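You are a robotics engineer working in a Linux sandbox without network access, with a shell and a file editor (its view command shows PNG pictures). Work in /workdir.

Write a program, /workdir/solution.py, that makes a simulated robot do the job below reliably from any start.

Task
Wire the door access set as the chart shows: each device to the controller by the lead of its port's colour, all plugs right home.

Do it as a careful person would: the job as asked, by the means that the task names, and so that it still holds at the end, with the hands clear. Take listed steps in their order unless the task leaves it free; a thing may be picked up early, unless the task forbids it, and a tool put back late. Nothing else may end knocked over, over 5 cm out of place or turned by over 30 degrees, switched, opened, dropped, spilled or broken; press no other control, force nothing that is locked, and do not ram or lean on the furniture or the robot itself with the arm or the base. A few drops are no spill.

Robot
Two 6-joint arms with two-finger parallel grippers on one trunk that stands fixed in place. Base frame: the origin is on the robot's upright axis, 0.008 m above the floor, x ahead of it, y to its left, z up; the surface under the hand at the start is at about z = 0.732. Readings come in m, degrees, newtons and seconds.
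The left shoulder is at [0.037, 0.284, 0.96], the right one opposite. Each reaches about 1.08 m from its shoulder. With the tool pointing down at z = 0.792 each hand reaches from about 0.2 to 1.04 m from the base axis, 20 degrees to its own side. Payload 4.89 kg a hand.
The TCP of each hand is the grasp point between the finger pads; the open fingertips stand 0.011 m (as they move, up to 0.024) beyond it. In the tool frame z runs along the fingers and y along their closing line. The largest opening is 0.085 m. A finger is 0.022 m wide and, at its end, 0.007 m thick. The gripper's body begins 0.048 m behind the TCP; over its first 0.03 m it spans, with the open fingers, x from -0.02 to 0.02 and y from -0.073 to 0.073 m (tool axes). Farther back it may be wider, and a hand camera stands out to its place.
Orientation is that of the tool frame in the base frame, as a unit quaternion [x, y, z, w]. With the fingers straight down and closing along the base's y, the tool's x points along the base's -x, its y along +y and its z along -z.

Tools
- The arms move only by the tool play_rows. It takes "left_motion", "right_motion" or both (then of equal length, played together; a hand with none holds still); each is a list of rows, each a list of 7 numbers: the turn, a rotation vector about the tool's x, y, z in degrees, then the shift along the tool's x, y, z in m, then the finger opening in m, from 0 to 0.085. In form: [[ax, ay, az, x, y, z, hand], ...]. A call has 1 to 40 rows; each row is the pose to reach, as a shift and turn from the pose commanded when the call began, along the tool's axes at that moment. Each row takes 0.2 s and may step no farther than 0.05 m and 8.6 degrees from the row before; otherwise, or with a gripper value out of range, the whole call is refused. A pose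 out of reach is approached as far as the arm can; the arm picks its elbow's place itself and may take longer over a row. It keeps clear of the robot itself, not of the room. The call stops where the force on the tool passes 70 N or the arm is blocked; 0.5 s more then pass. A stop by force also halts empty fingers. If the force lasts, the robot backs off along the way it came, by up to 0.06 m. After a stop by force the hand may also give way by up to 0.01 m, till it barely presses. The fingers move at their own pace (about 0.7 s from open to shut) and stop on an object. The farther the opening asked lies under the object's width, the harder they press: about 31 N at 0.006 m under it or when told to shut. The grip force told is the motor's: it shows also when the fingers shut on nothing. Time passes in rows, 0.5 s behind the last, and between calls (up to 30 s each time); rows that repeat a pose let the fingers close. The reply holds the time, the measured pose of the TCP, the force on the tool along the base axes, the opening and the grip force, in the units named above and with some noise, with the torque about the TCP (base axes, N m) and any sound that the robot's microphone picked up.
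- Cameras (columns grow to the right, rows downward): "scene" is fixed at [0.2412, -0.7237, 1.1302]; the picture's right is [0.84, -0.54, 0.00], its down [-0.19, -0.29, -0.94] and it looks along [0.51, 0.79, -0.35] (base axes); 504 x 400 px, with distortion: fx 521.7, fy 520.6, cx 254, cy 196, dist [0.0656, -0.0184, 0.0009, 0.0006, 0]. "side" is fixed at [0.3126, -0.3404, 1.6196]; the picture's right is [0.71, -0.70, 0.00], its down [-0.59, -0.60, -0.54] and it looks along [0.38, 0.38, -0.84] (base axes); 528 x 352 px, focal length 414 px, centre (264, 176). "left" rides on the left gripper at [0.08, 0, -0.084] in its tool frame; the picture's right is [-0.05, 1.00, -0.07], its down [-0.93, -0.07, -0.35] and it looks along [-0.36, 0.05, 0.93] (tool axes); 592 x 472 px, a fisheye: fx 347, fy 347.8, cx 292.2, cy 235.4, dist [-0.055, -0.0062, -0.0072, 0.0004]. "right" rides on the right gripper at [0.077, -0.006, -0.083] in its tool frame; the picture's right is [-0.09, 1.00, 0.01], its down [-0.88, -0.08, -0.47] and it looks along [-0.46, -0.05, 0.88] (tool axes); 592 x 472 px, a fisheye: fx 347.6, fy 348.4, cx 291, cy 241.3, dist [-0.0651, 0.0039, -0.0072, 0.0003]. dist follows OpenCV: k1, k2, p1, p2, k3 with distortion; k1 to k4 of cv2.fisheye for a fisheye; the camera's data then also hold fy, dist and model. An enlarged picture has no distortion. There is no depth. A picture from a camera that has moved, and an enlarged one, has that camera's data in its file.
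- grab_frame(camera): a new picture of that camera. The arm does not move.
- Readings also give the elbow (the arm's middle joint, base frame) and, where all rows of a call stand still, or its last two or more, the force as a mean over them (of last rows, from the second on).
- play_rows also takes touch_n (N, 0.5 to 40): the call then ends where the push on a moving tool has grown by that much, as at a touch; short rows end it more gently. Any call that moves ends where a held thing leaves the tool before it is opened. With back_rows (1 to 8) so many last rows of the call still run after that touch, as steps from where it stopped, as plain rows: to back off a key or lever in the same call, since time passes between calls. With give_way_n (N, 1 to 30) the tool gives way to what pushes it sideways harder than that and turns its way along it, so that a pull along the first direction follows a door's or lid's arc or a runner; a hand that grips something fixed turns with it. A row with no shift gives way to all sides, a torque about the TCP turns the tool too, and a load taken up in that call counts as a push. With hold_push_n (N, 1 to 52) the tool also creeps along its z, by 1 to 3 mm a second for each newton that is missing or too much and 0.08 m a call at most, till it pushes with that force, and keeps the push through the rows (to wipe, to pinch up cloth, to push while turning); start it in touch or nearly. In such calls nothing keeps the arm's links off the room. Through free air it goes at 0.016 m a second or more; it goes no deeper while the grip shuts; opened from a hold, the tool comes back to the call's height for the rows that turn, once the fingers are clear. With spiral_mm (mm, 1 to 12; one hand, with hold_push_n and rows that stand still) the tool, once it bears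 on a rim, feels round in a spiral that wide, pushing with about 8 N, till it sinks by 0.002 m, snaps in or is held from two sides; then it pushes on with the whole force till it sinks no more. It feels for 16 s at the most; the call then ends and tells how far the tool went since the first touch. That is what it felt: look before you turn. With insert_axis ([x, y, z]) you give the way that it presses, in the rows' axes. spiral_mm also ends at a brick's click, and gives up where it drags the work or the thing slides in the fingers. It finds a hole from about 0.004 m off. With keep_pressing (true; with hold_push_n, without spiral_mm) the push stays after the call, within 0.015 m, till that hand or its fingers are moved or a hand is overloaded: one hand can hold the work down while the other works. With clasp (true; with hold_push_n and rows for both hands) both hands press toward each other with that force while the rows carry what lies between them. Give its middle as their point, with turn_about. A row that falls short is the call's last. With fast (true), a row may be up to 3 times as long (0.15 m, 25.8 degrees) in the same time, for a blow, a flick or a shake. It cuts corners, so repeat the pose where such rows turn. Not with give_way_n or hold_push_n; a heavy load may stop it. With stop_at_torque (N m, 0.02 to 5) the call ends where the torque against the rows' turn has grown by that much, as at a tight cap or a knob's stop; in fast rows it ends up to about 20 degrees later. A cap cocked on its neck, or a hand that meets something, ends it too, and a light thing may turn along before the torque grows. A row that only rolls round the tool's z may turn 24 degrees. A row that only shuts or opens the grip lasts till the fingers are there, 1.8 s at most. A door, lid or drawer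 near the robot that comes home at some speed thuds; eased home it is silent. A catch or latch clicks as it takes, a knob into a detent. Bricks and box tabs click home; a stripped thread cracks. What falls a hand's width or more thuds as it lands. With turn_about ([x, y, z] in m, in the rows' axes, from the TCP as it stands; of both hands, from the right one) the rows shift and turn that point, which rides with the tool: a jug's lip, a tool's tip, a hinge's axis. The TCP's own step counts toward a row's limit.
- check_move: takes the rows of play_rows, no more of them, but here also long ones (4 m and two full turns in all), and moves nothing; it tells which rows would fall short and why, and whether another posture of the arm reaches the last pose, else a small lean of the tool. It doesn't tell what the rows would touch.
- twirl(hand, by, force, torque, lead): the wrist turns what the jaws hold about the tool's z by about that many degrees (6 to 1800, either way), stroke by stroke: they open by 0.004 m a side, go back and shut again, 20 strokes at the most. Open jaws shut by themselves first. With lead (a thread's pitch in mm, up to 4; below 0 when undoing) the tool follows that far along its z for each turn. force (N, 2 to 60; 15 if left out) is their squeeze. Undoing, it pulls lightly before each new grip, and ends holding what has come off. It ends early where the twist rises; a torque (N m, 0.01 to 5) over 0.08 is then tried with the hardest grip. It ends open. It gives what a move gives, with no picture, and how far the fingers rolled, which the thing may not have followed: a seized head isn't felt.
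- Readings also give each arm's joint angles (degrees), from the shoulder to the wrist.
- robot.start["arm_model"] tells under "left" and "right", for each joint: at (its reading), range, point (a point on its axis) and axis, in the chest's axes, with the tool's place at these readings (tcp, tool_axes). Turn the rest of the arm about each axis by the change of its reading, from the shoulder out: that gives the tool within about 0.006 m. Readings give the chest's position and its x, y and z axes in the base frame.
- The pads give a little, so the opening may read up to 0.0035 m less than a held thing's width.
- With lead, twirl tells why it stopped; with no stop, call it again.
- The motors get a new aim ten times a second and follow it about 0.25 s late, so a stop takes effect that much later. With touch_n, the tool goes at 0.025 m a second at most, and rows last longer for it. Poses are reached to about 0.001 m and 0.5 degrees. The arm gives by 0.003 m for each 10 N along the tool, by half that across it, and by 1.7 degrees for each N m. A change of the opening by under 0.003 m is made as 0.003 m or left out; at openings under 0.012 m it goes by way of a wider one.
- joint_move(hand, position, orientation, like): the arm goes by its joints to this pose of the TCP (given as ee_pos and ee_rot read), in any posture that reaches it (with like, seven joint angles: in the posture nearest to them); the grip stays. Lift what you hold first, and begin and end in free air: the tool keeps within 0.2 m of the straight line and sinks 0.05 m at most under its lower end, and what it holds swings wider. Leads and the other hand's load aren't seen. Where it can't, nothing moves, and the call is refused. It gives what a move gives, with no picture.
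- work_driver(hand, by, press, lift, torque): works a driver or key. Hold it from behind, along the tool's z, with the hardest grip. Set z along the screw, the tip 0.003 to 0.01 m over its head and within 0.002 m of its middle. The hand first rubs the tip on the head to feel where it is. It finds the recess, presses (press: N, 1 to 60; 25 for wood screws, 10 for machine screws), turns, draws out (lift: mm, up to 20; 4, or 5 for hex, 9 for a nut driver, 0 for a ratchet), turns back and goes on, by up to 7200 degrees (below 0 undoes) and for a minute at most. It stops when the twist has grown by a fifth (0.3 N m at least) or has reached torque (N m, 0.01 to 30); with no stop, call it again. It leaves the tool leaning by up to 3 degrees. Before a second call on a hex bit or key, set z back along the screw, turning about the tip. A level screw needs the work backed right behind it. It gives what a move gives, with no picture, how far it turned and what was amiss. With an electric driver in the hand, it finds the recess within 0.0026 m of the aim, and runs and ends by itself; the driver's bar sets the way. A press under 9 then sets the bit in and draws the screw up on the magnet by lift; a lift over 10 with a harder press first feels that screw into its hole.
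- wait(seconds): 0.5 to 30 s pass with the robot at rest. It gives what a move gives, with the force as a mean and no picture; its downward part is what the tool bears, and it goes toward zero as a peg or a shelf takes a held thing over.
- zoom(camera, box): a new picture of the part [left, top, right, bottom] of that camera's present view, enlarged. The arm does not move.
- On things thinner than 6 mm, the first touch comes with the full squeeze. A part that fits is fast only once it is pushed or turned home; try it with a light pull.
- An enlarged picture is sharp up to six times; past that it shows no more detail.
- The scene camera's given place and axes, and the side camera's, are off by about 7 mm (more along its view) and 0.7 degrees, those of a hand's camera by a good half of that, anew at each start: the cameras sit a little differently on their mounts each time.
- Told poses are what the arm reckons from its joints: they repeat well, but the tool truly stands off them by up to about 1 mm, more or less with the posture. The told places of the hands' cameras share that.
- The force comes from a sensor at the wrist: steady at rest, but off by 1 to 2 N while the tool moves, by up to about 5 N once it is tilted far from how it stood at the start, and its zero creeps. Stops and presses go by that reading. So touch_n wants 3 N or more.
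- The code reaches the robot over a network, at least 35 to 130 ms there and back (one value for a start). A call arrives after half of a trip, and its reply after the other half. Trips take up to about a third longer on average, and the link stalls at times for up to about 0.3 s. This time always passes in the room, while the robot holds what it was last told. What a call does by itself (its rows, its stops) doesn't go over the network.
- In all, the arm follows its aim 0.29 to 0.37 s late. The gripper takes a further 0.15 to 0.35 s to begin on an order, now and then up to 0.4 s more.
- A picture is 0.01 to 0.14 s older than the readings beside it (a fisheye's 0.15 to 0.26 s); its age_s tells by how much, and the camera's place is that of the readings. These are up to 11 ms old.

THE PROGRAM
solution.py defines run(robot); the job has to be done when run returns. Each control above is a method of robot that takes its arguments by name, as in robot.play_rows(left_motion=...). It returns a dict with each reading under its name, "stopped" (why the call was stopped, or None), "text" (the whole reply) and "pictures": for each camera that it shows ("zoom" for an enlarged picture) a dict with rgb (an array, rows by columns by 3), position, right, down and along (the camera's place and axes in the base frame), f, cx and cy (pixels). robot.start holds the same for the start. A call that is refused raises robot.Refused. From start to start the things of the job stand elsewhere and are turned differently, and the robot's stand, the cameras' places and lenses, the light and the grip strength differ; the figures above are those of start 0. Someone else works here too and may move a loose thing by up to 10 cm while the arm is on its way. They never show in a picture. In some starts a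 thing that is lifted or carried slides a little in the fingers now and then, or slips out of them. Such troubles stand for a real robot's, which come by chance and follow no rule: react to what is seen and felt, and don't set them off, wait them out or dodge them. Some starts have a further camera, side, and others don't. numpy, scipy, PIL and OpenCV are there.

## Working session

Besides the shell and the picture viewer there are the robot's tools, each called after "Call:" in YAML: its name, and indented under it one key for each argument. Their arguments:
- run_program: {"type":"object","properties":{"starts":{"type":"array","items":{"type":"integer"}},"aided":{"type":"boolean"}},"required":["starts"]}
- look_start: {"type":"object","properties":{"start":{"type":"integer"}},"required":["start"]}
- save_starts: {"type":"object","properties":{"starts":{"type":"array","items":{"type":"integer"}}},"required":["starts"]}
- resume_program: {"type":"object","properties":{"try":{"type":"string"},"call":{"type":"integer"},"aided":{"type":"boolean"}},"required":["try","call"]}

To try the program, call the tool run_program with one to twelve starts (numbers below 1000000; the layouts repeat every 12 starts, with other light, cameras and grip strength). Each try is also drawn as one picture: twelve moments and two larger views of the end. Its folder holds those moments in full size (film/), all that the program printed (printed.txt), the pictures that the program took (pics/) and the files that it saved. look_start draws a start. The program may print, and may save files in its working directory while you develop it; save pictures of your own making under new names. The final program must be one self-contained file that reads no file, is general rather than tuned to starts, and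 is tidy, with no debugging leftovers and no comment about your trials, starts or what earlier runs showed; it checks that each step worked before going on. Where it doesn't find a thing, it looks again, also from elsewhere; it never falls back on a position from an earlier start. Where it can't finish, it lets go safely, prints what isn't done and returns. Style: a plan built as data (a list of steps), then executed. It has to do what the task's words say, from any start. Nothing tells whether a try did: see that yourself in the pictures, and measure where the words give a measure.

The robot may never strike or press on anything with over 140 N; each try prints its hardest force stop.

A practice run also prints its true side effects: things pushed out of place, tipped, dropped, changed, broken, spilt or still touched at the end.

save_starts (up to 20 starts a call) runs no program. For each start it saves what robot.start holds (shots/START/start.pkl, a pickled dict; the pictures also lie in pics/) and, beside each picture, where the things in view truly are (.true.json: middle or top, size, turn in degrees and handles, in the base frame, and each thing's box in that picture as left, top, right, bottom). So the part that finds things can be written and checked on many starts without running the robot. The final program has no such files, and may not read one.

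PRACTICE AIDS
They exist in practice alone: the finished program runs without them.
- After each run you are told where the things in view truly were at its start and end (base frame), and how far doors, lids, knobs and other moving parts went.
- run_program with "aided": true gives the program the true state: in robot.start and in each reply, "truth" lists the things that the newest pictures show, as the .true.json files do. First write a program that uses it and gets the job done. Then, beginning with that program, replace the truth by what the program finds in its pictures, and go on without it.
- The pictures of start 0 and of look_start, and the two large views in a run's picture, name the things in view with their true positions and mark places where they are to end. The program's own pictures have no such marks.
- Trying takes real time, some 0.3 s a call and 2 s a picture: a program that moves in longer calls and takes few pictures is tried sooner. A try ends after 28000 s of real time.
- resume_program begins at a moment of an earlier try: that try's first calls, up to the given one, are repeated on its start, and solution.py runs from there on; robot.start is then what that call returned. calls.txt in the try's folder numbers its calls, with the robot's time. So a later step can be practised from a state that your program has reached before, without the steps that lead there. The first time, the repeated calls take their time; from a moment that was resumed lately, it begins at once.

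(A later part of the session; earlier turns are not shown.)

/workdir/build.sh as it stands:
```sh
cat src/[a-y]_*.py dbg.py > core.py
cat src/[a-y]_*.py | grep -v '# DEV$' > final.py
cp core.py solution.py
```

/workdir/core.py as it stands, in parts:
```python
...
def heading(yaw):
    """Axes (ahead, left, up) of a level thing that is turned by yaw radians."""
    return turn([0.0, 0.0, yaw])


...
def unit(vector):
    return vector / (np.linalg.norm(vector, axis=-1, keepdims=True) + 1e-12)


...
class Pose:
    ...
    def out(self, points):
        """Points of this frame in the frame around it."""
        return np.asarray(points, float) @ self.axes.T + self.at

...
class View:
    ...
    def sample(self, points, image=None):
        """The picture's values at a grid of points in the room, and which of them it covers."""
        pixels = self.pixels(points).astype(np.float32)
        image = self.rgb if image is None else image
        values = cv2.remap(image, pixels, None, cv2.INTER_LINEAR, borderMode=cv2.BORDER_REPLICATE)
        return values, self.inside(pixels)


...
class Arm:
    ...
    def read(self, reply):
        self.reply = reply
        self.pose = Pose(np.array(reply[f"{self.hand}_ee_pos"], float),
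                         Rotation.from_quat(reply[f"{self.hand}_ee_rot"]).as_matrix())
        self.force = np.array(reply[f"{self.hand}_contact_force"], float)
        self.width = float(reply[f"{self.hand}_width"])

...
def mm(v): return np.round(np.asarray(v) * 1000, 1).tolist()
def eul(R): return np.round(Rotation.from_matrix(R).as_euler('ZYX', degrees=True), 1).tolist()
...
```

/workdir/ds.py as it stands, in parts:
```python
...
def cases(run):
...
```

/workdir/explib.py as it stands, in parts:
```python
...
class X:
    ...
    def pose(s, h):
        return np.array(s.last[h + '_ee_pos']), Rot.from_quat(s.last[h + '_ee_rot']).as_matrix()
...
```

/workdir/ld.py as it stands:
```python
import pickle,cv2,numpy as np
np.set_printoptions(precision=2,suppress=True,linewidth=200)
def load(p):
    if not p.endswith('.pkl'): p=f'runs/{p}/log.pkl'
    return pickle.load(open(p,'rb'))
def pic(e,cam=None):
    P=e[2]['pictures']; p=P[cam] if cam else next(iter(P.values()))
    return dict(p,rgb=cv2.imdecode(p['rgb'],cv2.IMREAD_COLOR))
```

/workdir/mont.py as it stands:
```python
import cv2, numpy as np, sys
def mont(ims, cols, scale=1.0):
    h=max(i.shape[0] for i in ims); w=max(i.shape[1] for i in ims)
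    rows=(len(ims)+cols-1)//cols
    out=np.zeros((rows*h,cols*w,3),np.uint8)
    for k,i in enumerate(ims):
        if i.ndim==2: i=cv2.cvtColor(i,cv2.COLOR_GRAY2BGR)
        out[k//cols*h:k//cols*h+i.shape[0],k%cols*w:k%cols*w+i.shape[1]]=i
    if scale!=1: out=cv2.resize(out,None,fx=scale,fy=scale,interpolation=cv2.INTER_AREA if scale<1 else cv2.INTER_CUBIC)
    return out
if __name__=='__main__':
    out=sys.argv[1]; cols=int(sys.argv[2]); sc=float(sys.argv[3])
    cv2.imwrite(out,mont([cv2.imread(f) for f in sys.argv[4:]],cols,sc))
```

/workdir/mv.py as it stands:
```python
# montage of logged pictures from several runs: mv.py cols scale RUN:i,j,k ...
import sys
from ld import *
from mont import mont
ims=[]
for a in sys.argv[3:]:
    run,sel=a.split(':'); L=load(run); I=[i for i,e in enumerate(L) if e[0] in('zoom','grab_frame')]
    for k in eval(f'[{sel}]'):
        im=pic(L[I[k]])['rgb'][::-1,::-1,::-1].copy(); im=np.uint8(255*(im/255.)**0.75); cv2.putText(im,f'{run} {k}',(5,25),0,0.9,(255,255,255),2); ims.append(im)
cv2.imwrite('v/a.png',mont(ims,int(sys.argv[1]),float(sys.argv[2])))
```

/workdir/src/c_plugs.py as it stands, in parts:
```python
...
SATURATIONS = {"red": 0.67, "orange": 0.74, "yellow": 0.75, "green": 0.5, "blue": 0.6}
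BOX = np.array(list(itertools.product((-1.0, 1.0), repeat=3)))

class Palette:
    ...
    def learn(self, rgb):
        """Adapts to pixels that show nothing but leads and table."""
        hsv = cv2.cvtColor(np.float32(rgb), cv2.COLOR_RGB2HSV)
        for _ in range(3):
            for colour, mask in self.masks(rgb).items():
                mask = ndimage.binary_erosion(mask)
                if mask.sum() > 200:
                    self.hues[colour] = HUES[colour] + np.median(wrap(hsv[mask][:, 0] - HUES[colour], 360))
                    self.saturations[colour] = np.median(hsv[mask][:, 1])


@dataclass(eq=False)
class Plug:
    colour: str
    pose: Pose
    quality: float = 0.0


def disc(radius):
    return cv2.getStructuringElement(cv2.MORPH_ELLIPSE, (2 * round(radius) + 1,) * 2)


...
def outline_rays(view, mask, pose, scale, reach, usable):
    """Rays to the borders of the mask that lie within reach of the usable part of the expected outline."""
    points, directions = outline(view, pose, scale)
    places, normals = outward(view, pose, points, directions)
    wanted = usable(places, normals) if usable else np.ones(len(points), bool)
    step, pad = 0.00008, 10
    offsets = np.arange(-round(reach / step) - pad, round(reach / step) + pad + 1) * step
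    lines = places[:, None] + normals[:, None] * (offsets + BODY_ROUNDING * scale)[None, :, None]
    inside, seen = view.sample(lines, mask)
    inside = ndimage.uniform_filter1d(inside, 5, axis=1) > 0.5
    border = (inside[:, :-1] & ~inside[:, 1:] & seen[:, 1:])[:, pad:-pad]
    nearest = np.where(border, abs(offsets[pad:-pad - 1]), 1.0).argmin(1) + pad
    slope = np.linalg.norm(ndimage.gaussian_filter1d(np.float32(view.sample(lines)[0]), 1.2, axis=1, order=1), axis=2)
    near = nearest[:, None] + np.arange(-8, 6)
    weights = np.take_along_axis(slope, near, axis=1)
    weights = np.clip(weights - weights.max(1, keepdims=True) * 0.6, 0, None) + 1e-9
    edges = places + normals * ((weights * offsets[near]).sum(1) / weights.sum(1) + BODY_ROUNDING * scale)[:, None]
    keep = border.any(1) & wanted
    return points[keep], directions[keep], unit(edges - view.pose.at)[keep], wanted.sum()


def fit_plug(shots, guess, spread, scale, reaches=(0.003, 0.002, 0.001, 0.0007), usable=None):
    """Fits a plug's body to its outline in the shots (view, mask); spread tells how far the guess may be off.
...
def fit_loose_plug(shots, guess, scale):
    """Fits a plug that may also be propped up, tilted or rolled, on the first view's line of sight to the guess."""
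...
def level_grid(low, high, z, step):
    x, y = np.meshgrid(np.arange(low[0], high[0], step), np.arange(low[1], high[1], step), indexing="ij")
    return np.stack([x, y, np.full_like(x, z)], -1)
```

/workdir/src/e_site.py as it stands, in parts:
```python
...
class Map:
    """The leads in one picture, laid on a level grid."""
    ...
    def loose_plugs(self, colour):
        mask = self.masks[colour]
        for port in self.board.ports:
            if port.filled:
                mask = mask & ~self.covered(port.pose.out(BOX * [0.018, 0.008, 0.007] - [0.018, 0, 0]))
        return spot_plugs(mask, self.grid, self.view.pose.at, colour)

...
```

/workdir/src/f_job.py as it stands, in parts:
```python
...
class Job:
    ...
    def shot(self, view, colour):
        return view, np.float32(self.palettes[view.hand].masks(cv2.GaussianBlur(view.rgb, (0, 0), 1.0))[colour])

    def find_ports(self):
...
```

```bash
cd /workdir && cut -c1-170 runs/009_start7/notes.txt | grep -v ' carry ' | sed -n '120,135p'; echo ...;  cut -c1-170 runs/009_start6/notes.txt | grep -E ' (choose|grip|hold|push|TROUBLE|SOUND|STOP|HOOKED|inspect|approach) '; python mv.py 3 0.8 009_start7:32,33,83,84,85,119
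```

```text
567 p117 choose green port of the controller right to_port True at [ 0.752 -0.165] yaw 0 bury 0.0 tangle 0.5 first 6.0
574 p119 examine q 0.87 z 0.2 ypr [0.8, -0.2, -0.6]
574 p119 grip cable cost 5.2 at [-52.5, -3.3, -6.4] open 18.0 lean 0.2 entry [0.0, 0.0, 0.0] tip True to_port False
581 p119 down off [0.4, -0.3, -0.4] F [-0.5  0.5  0. ] w 18.4
582 p119 shut w 3.2 F [-0.5  0.6 -0.2] held [-51.3, -9.4, 29.5] grip 41.9
582 p119 drawout by [-57.8, -11.4, -0.2]
600 p121 loose r0.96 r0.95 o1.00 o0.84 y0.98 g1.00 b0.98 b0.96
600 p121 choose green port of the controller right to_port True at [ 0.682 -0.152] yaw 36 bury 0.0 tangle 0.0 first 2.2
606 p123 examine q 0.95 z 0.5 ypr [35.6, 1.7, 0.6]
606 p123 grip body cost 0.4 at [-1.8, -0.1, -6.2] open 26.1 lean 0.2 entry [0.0, 0.0, 0.0] tip True to_port True
609 p124 approach q 0.96 moved [-0.2, 0.2, -0.0] z 0.5 ypr [35.7, 1.7, 0.0]
612 p124 down off [-0.1, -0.4, -0.3] F [ 0.2  0.4 -0.3] w 25.6
614 p124 shut w 15.7 F [-0.2  0.3 -0.2] held [-3.2, 0.3, 20.3] grip 41.7
629 p125 hold q 0.84 by [0.6, -0.8, -0.1] [-0.0, 0.4, -0.0]
642 p125 push 13.0:0 10.4:4 8.6:9 5.0:10 4.2:14 3.5:18 0.4:15 -0.8:18! -0.8:21 side [-4.  5.] 
649 p127 loose r0.94 r0.94 o0.99 o0.99 y0.98 b1.00 b0.98
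...
34 p27 choose green port of the controller right to_port True at [ 0.801 -0.289] yaw -6 bury 0.7 tangle 0.0 first 0.2
42 p29 grip body cost 0.4 at [-2.0, 0.1, -5.2] open 26.2 lean 0.2 entry [0.0, 0.0, 0.0] tip False to_port True
45 p30 approach q 1.00 moved [-0.2, -0.1, -0.2] z -0.7 ypr [-4.1, 0.0, 0.3]
50 p30 shut w 15.2 F [ 1.5 -1.2 -0.4] held [-2.5, -0.1, 20.5] grip 29.7
66 p31 hold q 0.82 by [-0.1, -0.4, -0.4] [-0.0, -1.5, -0.2]
75 p31 push 12.6:1 10.5:4 6.9:4 5.1:10 2.1:10! 0.7:10 side [-3.  4.] 
81 p33 choose green port of the device right to_port True at [ 0.762 -0.279] yaw -66 bury 0.0 tangle 0.0 first 0.2
89 p35 grip body cost 0.4 at [-2.0, 0.1, -5.2] open 26.2 lean 0.2 entry [0.0, 0.0, 0.0] tip False to_port True
92 p36 approach q 0.99 moved [-0.1, 0.2, -0.1] z -0.6 ypr [-69.0, 0.1, 0.7]
97 p36 shut w 15.2 F [ 0.8 -0.4  0.5] held [-2.7, 0.5, 20.7] grip 29.2
104 p37 hold q 0.65 by [0.2, -0.9, -0.2] [-0.2, 1.2, -0.1]
115 p37 push 12.4:0 10.6:5 9.3:10 6.6:9 5.2:17 4.3:21 1.4:16! 0.3:17 side [-2.  5.] 
122 p39 choose orange port of the device right to_port True at [ 0.793 -0.138] yaw 24 bury 0.0 tangle 2.0 first 0.2
130 p41 grip body cost 0.4 at [-2.0, -0.1, -5.5] open 26.1 lean 0.2 entry [0.0, 0.0, 0.0] tip False to_port True
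132 p42 approach q 1.00 moved [-0.1, 0.1, -0.3] z -0.5 ypr [21.3, -0.1, 0.5]
137 p42 shut w 14.9 F [ 1.8 -0.9  0.7] held [-2.6, 0.3, 20.5] grip 29.9
149 p43 hold q 0.86 by [0.3, -0.4, -0.4] [0.1, 0.1, -0.1]
158 p43 push 9.5:-0 7.0:7 4.5:12 4.1:16 0.8:11! 0.0:12 side [-3.  3.] 
165 p45 choose orange port of the controller right to_port True at [ 0.842 -0.062] yaw 12 bury 0.6 tangle 0.0 first 0.2
172 p47 grip body cost 0.4 at [-2.1, -0.3, -5.3] open 26.7 lean 0.2 entry [0.0, 0.0, 0.0] tip False to_port True
175 p48 approach q 0.94 moved [0.0, -0.1, -0.0] z -0.4 ypr [12.6, -0.4, 1.0]
180 p48 shut w 15.2 F [ 0.9 -0.5 -0.3] held [-2.3, 0.4, 20.6] grip 29.8
186 p49 hold q 0.84 by [0.1, -0.6, -0.2] [0.2, -0.3, -0.1]
194 p49 push 9.0:-0 6.3:4 4.8:10 1.3:12! 0.2:12 side [-3.  2.] 
201 p51 choose red port of the device left to_port True at [0.734 0.027] yaw -12 bury 0.8 tangle 0.0 first 0.2
208 p53 grip body cost 0.4 at [-1.7, -0.1, -5.8] open 26.1 lean 0.2 entry [0.0, 0.0, 0.0] tip False to_port True
211 p54 approach q 1.00 moved [-0.2, 0.1, 0.1] z 0.7 ypr [-10.3, 2.8, -0.0]
216 p54 shut w 14.9 F [-0.1 -0.3  0.3] held [-2.8, 0.5, 21.2] grip 29.6
231 p55 hold q 0.89 by [0.5, 0.4, -0.7] [0.0, -0.4, 0.1]
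241 p55 push 8.4:1 7.0:7 5.2:10 4.0:15 1.3:14 -0.5:14! -0.6:19 side [1. 4.] 
248 p57 choose yellow port of the device right to_port True at [ 0.768 -0.05 ] yaw -48 bury 0.0 tangle 1.5 first 2.2
255 p59 grip sweep cost 3.6 at [-2.0, 0.1, -5.7] open 22.1 lean 0.2 entry [-22.0, 0.0, 0.0] tip False to_port True
258 p60 approach q 0.88 moved [0.0, 0.1, -0.3] z -0.3 ypr [-48.8, 0.1, 0.4]
268 p60 shut w 15.2 F [ 1.1 -0.7  0.7] held [-3.3, -0.4, 20.7] grip 30.2
278 p61 hold q 0.67 by [1.0, -0.2, -1.2] [-0.1, -0.5, -0.1]
287 p61 push 11.5:0 8.5:3 5.8:3 3.6:9 0.2:10! -0.8:11 side [-1.  2.] 
298 p63 choose yellow port of the controller left to_port True at [0.844 0.051] yaw -36 bury 0.0 tangle 0.5 first 0.2
304 p65 grip body cost 0.4 at [-2.1, -0.0, -5.7] open 26.0 lean 0.2 entry [0.0, 0.0, 0.0] tip False to_port True
307 p66 approach q 0.89 moved [-0.0, 0.3, -0.3] z -0.2 ypr [-33.4, -0.1, -0.2]
312 p66 shut w 14.9 F [0.9 0.7 0.3] held [-2.5, -0.6, 20.1] grip 29.5
321 p67 hold q 0.79 by [-0.1, 0.3, -0.2] [0.0, 0.6, 0.0]
332 p67 push 11.5:0 8.8:3 6.1:7 4.2:12 4.1:17 0.8:14! -0.5:13 side [3. 4.] 
338 p69 choose red port of the controller left to_port True at [ 0.733 -0.046] yaw -84 bury 0.0 tangle 0.0 first 1.5
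345 p71 grip body cost 2.0 at [0.1, -2.4, -5.3] open 26.3 lean 0.2 entry [0.0, 0.0, 0.0] tip False to_port True
348 p72 approach q 0.94 moved [-0.1, -0.0, 0.5] z 2.2 ypr [-85.1, 1.3, 24.8]
353 p72 shut w 15.2 F [-0.7 -0.1  2.1] held [-0.8, 0.4, 20.5] grip 29.3
363 p73 hold q 0.95 by [-0.8, 0.3, -1.6] [-0.1, 1.1, 0.2]
372 p73 push 8.5:1 6.0:6 4.0:11 2.5:11 -0.2:11! -0.2:11 side [1. 2.] 
378 p75 choose blue port of the controller left to_port True at [0.807 0.16 ] yaw 54 bury 0.0 tangle 0.1 first 0.2
384 p77 grip body cost 0.4 at [-2.0, -0.1, -5.7] open 26.2 lean 0.2 entry [0.0, 0.0, 0.0] tip False to_port True
387 p78 approach q 0.99 moved [-0.1, -0.2, 0.0] z 0.2 ypr [55.5, -0.0, 0.3]
392 p78 shut w 14.9 F [-0.1  0.   0.3] held [-2.4, 0.2, 20.7] grip 30.0
401 p79 hold q 0.91 by [0.4, 0.3, -0.4] [0.0, -0.4, -0.0]
411 p79 push 12.3:-1 9.6:1 6.1:5 4.4:10 1.0:10 -0.5:17! -0.5:18 side [2. 2.] 
418 p81 choose blue port of the device left to_port True at [0.819 0.227] yaw 18 bury 0.0 tangle 0.0 first 1.9
423 p83 grip body cost 2.7 at [-0.0, -1.4, -5.8] open 23.3 lean 0.2 entry [0.0, 0.0, 0.0] tip False to_port True
426 p84 approach q 0.89 moved [0.1, -0.6, -0.2] z -0.2 ypr [15.3, -0.3, -2.9]
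431 p84 shut w 15.2 F [1.2 1.8 2.8] held [0.2, 1.3, 23.3] grip 29.8
439 p85 hold q 0.88 by [1.3, 0.4, -0.0] [-0.1, 0.4, 0.0]
448 p85 push 11.7:0 8.8:2 6.2:5 4.6:12 2.7:11 -0.1:10! -0.3:13 side [2. 2.] 
454 p86 inspect red port of the device seated True q 1.00 [-0.0, 0.1, 0.1]
456 p87 inspect blue port of the device seated True q 0.98 [0.1, -0.1, 0.1]
458 p88 inspect red port of the controller seated True q 0.97 [0.0, -0.1, -0.0]
460 p89 inspect blue port of the controller seated True q 0.94 [0.3, 0.2, 0.0]
464 p90 inspect green port of the controller seated True q 0.99 [0.2, -0.5, 0.1]
465 p91 inspect yellow port of the controller seated True q 0.99 [0.4, 0.1, 0.2]
467 p92 inspect orange port of the controller seated True q 0.99 [-0.1, -0.3, 0.1]
469 p93 inspect yellow port of the device seated True q 1.00 [-0.0, 0.4, 0.2]
471 p94 inspect green port of the device seated True q 0.90 [-0.0, 0.3, 0.0]
473 p95 inspect orange port of the device seated True q 0.97 [-0.2, 0.0, 0.1]
```

View /workdir/v/a.png

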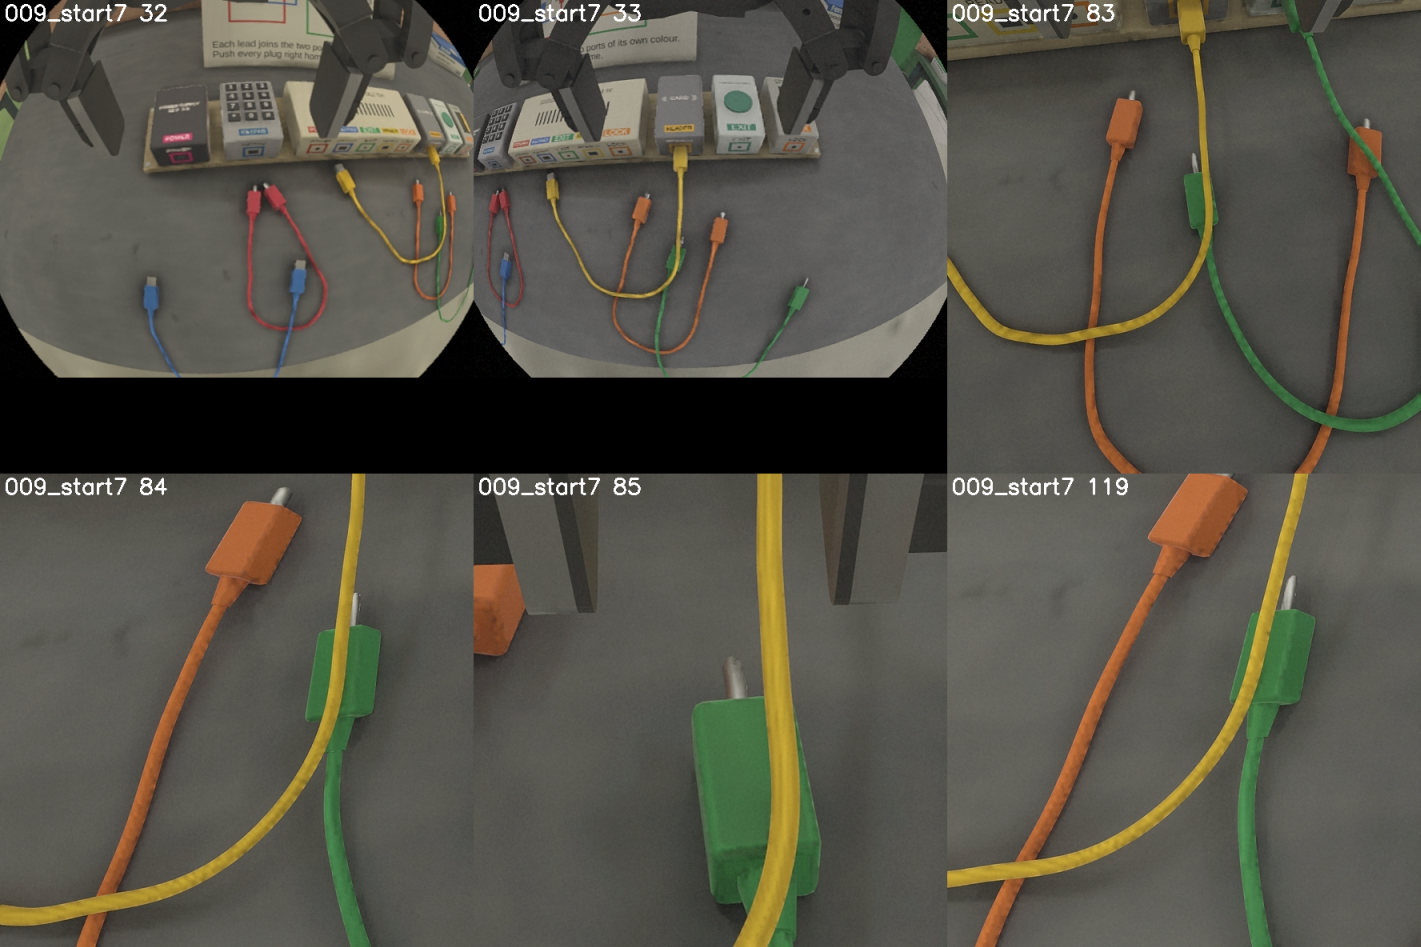

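```bash
cd /workdir && cat ds.py; cat t12.py; cat sv.py; cat lg.py
```

```text
from ld import *
from core import *
def cases(run):
    L=load(run); n=[e[1] for e in L if e[1].get('tag')=='ports'][0]
    ports=[Port(c,Pose(a,R),o) for c,o,a,R in n['ports']]; board=Board(ports,n['scale']); pals={h:Palette() for h in HANDS}; learned=set()
    out=[]; cur=None; pn=-1; insurvey=False
    for e in L:
        if e[0]=='play_rows': rd=e[2]
        if e[0] in('zoom','grab_frame'):
            pn+=1; h=e[1]['camera']; v=View(pic(e),h,n['fixes'][h]); v.pn=pn
            v.tool=Pose(np.array(rd[h+'_ee_pos']),Rotation.from_quat(rd[h+'_ee_rot']).as_matrix())
            if e[0]=='grab_frame' and h not in learned:
                learned.add(h); f=board.pose.at[0]; g=level_grid((f-0.36,-0.08 if h=='left' else -0.66),(f-0.05,0.66 if h=='left' else 0.08),board.table,0.001); rgb,seen=v.sample(g); pals[h].learn(rgb*seen[...,None])
            if cur is not None and e[0]=='zoom': cur['views'].append(v)
        t=e[1].get('tag')
        if t=='survey': cur=None
        if t=='loose': loose=e[1]['plugs']
        if t=='choose':
            tx=e[1]['text']; at=np.array(tx.split('[')[1].split(']')[0].split(),float); c=min(loose,key=lambda p:np.linalg.norm(p[1][:2]-at))
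            cur=dict(plug=Plug(c[0],Pose(c[1],heading(c[2]))),views=[],notes={}); out.append(cur)
        if t and cur is not None: cur['notes'].setdefault(t,dict(e[1],view=v,rd=rd))
    shot=lambda v,col:(v,np.float32(pals[v.hand].masks(cv2.GaussianBlur(v.rgb,(0,0),1))[col]))
    return out,board,shot,pals
from ds import *
import sys
for run in sys.argv[1:]:
    C,board,shot,_=cases(run); o=[]
    for c in C:
        if 'hold' not in c['notes']: continue
        n=c['notes']['hold']; v=n['view']; T=v.tool; e=Plug(n['colour'],T*Pose(*n['held']))
        def off(places, normals):
            x, _, z = T.into(places).T
            return (abs(x) > FINGER_HALF + 0.001) | (z > FINGER_TIP + 0.001) | (abs(normals @ T.axes[:, 1]) < 0.75)
        q=fit_plug([shot(v,e.colour)],e,[.002,.001,.002,.01,.1,.01],board.scale,usable=off); d=mm(e.pose.into(q.pose.at))
        o.append(f"{e.colour[0]}{q.quality:.2f}:{d[0]},{d[2]},{eul(e.pose.axes.T@q.pose.axes)[1]}({c['notes']['approach']['text'].split(',')[-2]})")
    print(' '.join(o)); o=[]
    L=load(run); nn=[e[1] for e in L if e[1].get('tag')=='ports'][0]
    for i,e in enumerate(L):
        if e[1].get('tag')=='inspect':
            p=board.ports[e[1]['index']]; seat=board.seat(p); h=L[i-1][1]['camera']; sh=[shot(View(pic(L[i-1]),h,nn['fixes'][h]),p.colour)]
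            F=[fit_plug(sh, Plug(p.colour, seat.nudged([-gap, 0, 0, 0, 0, 0])),[0.003, 0.001, 0.0004, 0.05, 0.02, 0.04], board.scale,usable=lambda places, normals: normals @ seat.axes[:, 0] < 0.2) for gap in (0.0, 0.004, 0.008)]
            q=max(F,key=lambda f:f.quality); o.append(f"{q.quality:.2f}/{overlap(sh,seat,board.scale):.1f}:{mm(seat.into(q.pose.at))[0]}")
    print('   I',' '.join(o))
# ortho views of the surveys of runs: sv.py cols RUN:sel RUN:sel ...
import sys
from ld import *
from core import *
from mont import mont
ims=[]
for a in sys.argv[2:]:
    run,sel=a.split(':',1); L=load(run)
    n=[e[1] for e in L if e[1].get('tag')=='ports'][0]; P=np.array([p[2] for p in n['ports']]); c=(P[0]+P[-1])/2
    I=[i for i,e in enumerate(L) if e[1].get('tag')=='survey']; pics=[i for i,e in enumerate(L) if e[0] in('zoom','grab_frame')]
    for i in np.atleast_1d(eval(f'np.array(I)[{sel}]')):
        J=[j for j in pics if j>i][:2]; V=[View(pic(L[j]),L[j][1]['camera'],n['fixes'][L[j][1]['camera']]) for j in J]
        st=0.0015 if int(sys.argv[1])>2 else 0.001
        g=level_grid((c[0]-0.3,c[1]-0.4),(c[0]+0.06,c[1]+0.4),c[2]-0.02,st); out=np.zeros(g.shape,np.uint8); seam=(V[0].pose.at[1]+V[1].pose.at[1])/2
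        for v in V:
            rgb,seen=v.sample(g); m=seen&((g[...,1]>seam)==(v.pose.at[1]>seam)); out[m]=rgb[m]
        im=np.uint8(255*(out[::-1,::-1,::-1]/255.)**0.7).copy(); cv2.putText(im,f'{run} p{pics.index(J[1])}',(5,im.shape[0]-6),0,0.5,(255,255,255),1)
        lo=[e[1] for e in L[i:] if e[1].get('tag')=='loose'][0]
        for col,at,yaw in lo['plugs']:
            f=lambda p:(int((g[-1,-1,1]-p[1])/st),int((g[-1,-1,0]-p[0])/st))
            cv2.line(im,f(at),f(at+0.02*heading(yaw)[:,0]),(0,0,0),1); cv2.circle(im,f(at),2,(255,255,255),-1)
        ims.append(im)
cv2.imwrite('v/a.png',mont(ims,int(sys.argv[1])))
import sys
from ld import *
L=load(sys.argv[1]); h=sys.argv[2]
for e in L:
    if e[0]=='play_rows' and float(sys.argv[3])<e[2]['clock']<float(sys.argv[4]): print(e[2]['clock'],e[2][h+'_ee_pos'],e[2][h+'_contact_force'],e[2][h+'_width'],len(e[1].get(h+'_motion',[])),e[1].get('touch_n'),(e[2]['stopped'] or '')[:70])
```

```bash
cd /workdir && python - <<'EOF'
p='src/c_plugs.py'
s=open(p).read()
s=s.replace('''BOX = np.array(''','''HIDDEN = 0.4                                    # a mask's value where another lead is in the way
BOX = np.array(''')
s=s.replace('''                    self.saturations[colour] = np.median(hsv[mask][:, 1])
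''','''                    self.saturations[colour] = np.median(hsv[mask][:, 1])

    def shot(self, view, colour):
        """A view with the mask of one lead."""
        masks = self.masks(cv2.GaussianBlur(view.rgb, (0, 0), 1.0))
        own = masks.pop(colour)
        others = cv2.dilate(cv2.erode(np.uint8(np.any(list(masks.values()), axis=0)), disc(2)), disc(6))
        return view, np.float32(np.where(own, 1.0, HIDDEN * others))
''')
s=s.replace('''    inside, seen = view.sample(lines, mask)
    inside = ndimage.uniform_filter1d(inside, 5, axis=1) > 0.5
    border = (inside[:, :-1] & ~inside[:, 1:] & seen[:, 1:])[:, pad:-pad]
''','''    values, seen = view.sample(lines, mask)
    values = ndimage.uniform_filter1d(values, 5, axis=1)
    inside, clear = values > 0.5, np.roll(abs(values - HIDDEN) > 0.01, -7, axis=1)
    border = (inside[:, :-1] & (~inside & seen & clear)[:, 1:])[:, pad:-pad]
''')
s=s.replace('''    keep = border.any(1) & wanted
    return points[keep], directions[keep], unit(edges - view.pose.at)[keep], wanted.sum()
''','''    visible = wanted & clear[:, len(offsets) // 2]
    keep = visible & border.any(1)
    return points[keep], directions[keep], unit(edges - view.pose.at)[keep], max(visible.sum(), 0.7 * wanted.sum())
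''')
open(p,'w').write(s)
p='src/f_job.py'
s=open(p).read()
s=s.replace('''        return view, np.float32(self.palettes[view.hand].masks(cv2.GaussianBlur(view.rgb, (0, 0), 1.0))[colour])
''','''        return self.palettes[view.hand].shot(view, colour)
''')
open(p,'w').write(s)
p='src/e_site.py'
s=open(p).read()
s=s.replace('''        mask = self.masks[colour]
        for port in self.board.ports:''','''        bridged = cv2.morphologyEx(np.uint8(self.masks[colour]), cv2.MORPH_CLOSE, disc(0.0035 / self.step)) > 0
        mask = bridged & ndimage.binary_closing(np.any(list(self.masks.values()), axis=0))
        for port in self.board.ports:''')
open(p,'w').write(s)
p='ds.py'
s=open(p).read()
s=s.replace("shot=lambda v,col:(v,np.float32(pals[v.hand].masks(cv2.GaussianBlur(v.rgb,(0,0),1))[col]))","shot=lambda v,col:pals[v.hand].shot(v,col)")
s=s.replace("cur=dict(plug=","cur=dict(filled=filled,plug=").replace("if t=='survey': cur=None","if t=='survey': cur=None; filled=e[1].get('filled')")
open(p,'w').write(s)
EOF
sh build.sh; cat > t14.py <<'EOF'
from ds import *
import sys
for run in sys.argv[1:]:
    C,board,shot,pals=cases(run)
    for c in C:
        if 'examine' not in c['notes']: continue
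        for p,f in zip(board.ports,c['filled']): p.filled=f
        rough=c['plug']; V=c['views']; view=V[0]
        grid = Pose(rough.pose.at, heading(rough.pose.yaw)).out(level_grid((-0.13, -0.09), (0.07, 0.09), 0.0, 0.0007))
        ground = Map(view, pals[view.hand], board, grid)
        near = [seen for seen in ground.loose_plugs(rough.colour) if np.linalg.norm(seen.pose.at - rough.pose.at) < 0.035]
        plug = max(near + [replace(rough, quality=0.4)], key=lambda seen: seen.quality - 8 * np.linalg.norm(seen.pose.at - rough.pose.at))
        S=[shot(view,plug.colour)]; a=fit_plug(S, plug, [0.003, 0.003, 0.0003, 0.01, 0.01, 0.1], board.scale)
        S.append(shot(V[1],plug.colour)); b=fit_loose_plug(S,a,board.scale)
        print(view.pn,plug.colour[0],f"{plug.quality:.2f} {a.quality:.2f} q {b.quality:.2f} z {mm(b.pose.at[2]-board.half[2]-board.table)} {eul(b.pose.axes)} | was {c['notes']['examine']['text'][:14]}")
EOF
python t14.py 009_start7 009_start6; python t12.py 009_start6
```

```text
28 y 1.00 0.45 q 0.88 z 0.5 [-18.4, -0.9, -5.0] | was q 0.89 z 0.5 y
38 y 0.99 0.60 q 0.94 z -0.2 [16.1, -1.1, 6.6] | was q 0.82 z -0.3 
51 y 1.00 0.72 q 0.86 z -0.1 [37.9, -0.4, 1.3] | was q 0.87 z -0.1 
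64 o 1.00 0.99 q 0.99 z 0.1 [-17.6, -0.2, -0.9] | was q 0.99 z 0.1 y
73 g 1.00 0.86 q 0.95 z 0.4 [-34.1, 0.1, -0.4] | was q 0.96 z 0.4 y
83 g 0.76 0.89 q 0.96 z 0.0 [0.8, 0.4, 1.2] | was q 0.31 z 17.4 
92 y 0.99 0.69 q 0.87 z 0.1 [33.8, -0.7, 1.0] | was q 0.89 z 0.1 y
105 y 1.00 0.79 q 0.91 z 0.1 [38.1, -0.3, 1.1] | was q 0.92 z 0.1 y
118 g 0.97 0.86 q 0.94 z 0.2 [0.8, -0.1, -0.5] | was q 0.87 z 0.2 y
122 g 1.00 0.83 q 0.94 z 0.5 [35.6, 1.8, 0.6] | was q 0.95 z 0.5 y
128 o 1.00 0.98 q 0.99 z -0.1 [-27.5, -0.3, -0.7] | was q 0.99 z -0.1 
134 o 1.00 0.91 q 0.93 z 0.0 [31.1, -0.4, 0.8] | was q 0.93 z 0.0 y
140 o 1.00 0.87 q 0.99 z 2.4 [8.0, 9.4, 1.7] | was q 0.99 z 2.4 y
146 o 1.00 0.95 q 0.99 z 2.3 [7.1, 9.2, 2.2] | was q 0.99 z 2.3 y
152 r 0.99 0.95 q 0.93 z 0.4 [-11.4, -0.2, 0.7] | was q 0.93 z 0.4 y
158 r 1.00 0.95 q 0.98 z 0.4 [12.9, -0.2, 1.6] | was q 0.99 z 0.4 y
164 b 1.00 0.94 q 0.97 z 0.1 [36.1, -0.6, 1.6] | was q 0.97 z 0.1 y
170 y 0.97 0.81 q 0.90 z -0.0 [40.6, -0.2, 1.2] | was q 0.78 z -0.1 
175 b 1.00 0.99 q 0.99 z 4.5 [17.8, 17.9, -0.6] | was q 0.99 z 4.5 y
181 o 1.00 0.91 q 0.99 z 2.4 [4.9, 7.8, 0.1] | was q 0.99 z 2.4 y
187 y 0.99 0.87 q 0.96 z 0.8 [57.7, 4.4, -0.7] | was q 0.97 z 0.8 y
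196 o 1.00 0.82 q 0.98 z 2.4 [4.4, 6.4, -4.5] | was q 0.98 z 2.4 y
28 g 0.99 1.00 q 1.00 z -0.5 [-4.3, 0.0, -0.6] | was q 1.00 z -0.5 
34 g 0.96 0.99 q 0.99 z -0.5 [-69.2, -0.0, -0.9] | was q 0.99 z -0.5 
40 o 0.97 1.00 q 1.00 z -0.2 [21.3, -0.2, 0.6] | was q 1.00 z -0.2 
46 o 1.00 0.89 q 0.94 z -0.7 [12.9, -0.7, 2.9] | was q 0.94 z -0.4 
52 r 1.00 0.99 q 1.00 z 0.0 [-10.3, 2.7, 0.6] | was q 1.00 z 0.6 y
58 y 0.99 0.85 q 0.92 z -0.5 [-49.1, -0.4, -0.7] | was q 0.88 z 0.0 y
64 y 0.99 0.66 q 0.83 z -0.5 [-33.6, -0.5, 0.1] | was q 0.84 z 0.1 y
70 r 0.98 0.25 q 0.89 z 1.5 [-86.0, -0.4, -37.7] | was q 0.87 z 1.7 y
76 b 0.98 0.97 q 0.99 z -0.5 [55.7, -0.4, 0.9] | was q 0.99 z 0.2 y
82 b 0.99 0.99 q 0.98 z -0.5 [16.1, -0.5, 0.3] | was q 0.85 z 0.0 y
g0.82:-0.1,-0.4,-1.5( 0.0) g0.67:0.2,-0.2,1.2( 0.1) o0.86:0.3,-0.4,0.1( -0.1) o0.84:0.1,-0.2,-0.3( -0.4) r0.91:0.4,-0.7,-0.3( 2.8) y0.68:0.8,-1.0,-0.1( 0.1) y0.79:-0.1,-0.2,0.6( -0.1) r0.95:-0.8,-1.6,1.1( 1.3) b0.91:0.4,-0.4,-0.4( -0.0) b0.88:1.3,-0.0,0.4( -0.3)
   I 1.00/0.9:-0.0 0.97/0.9:0.1 0.97/0.8:0.0 0.95/0.9:0.4 0.99/0.8:0.2 0.99/0.9:0.4 0.99/0.9:-0.1 0.99/0.9:-0.0 0.90/0.8:-0.0 0.97/0.9:-0.2
```

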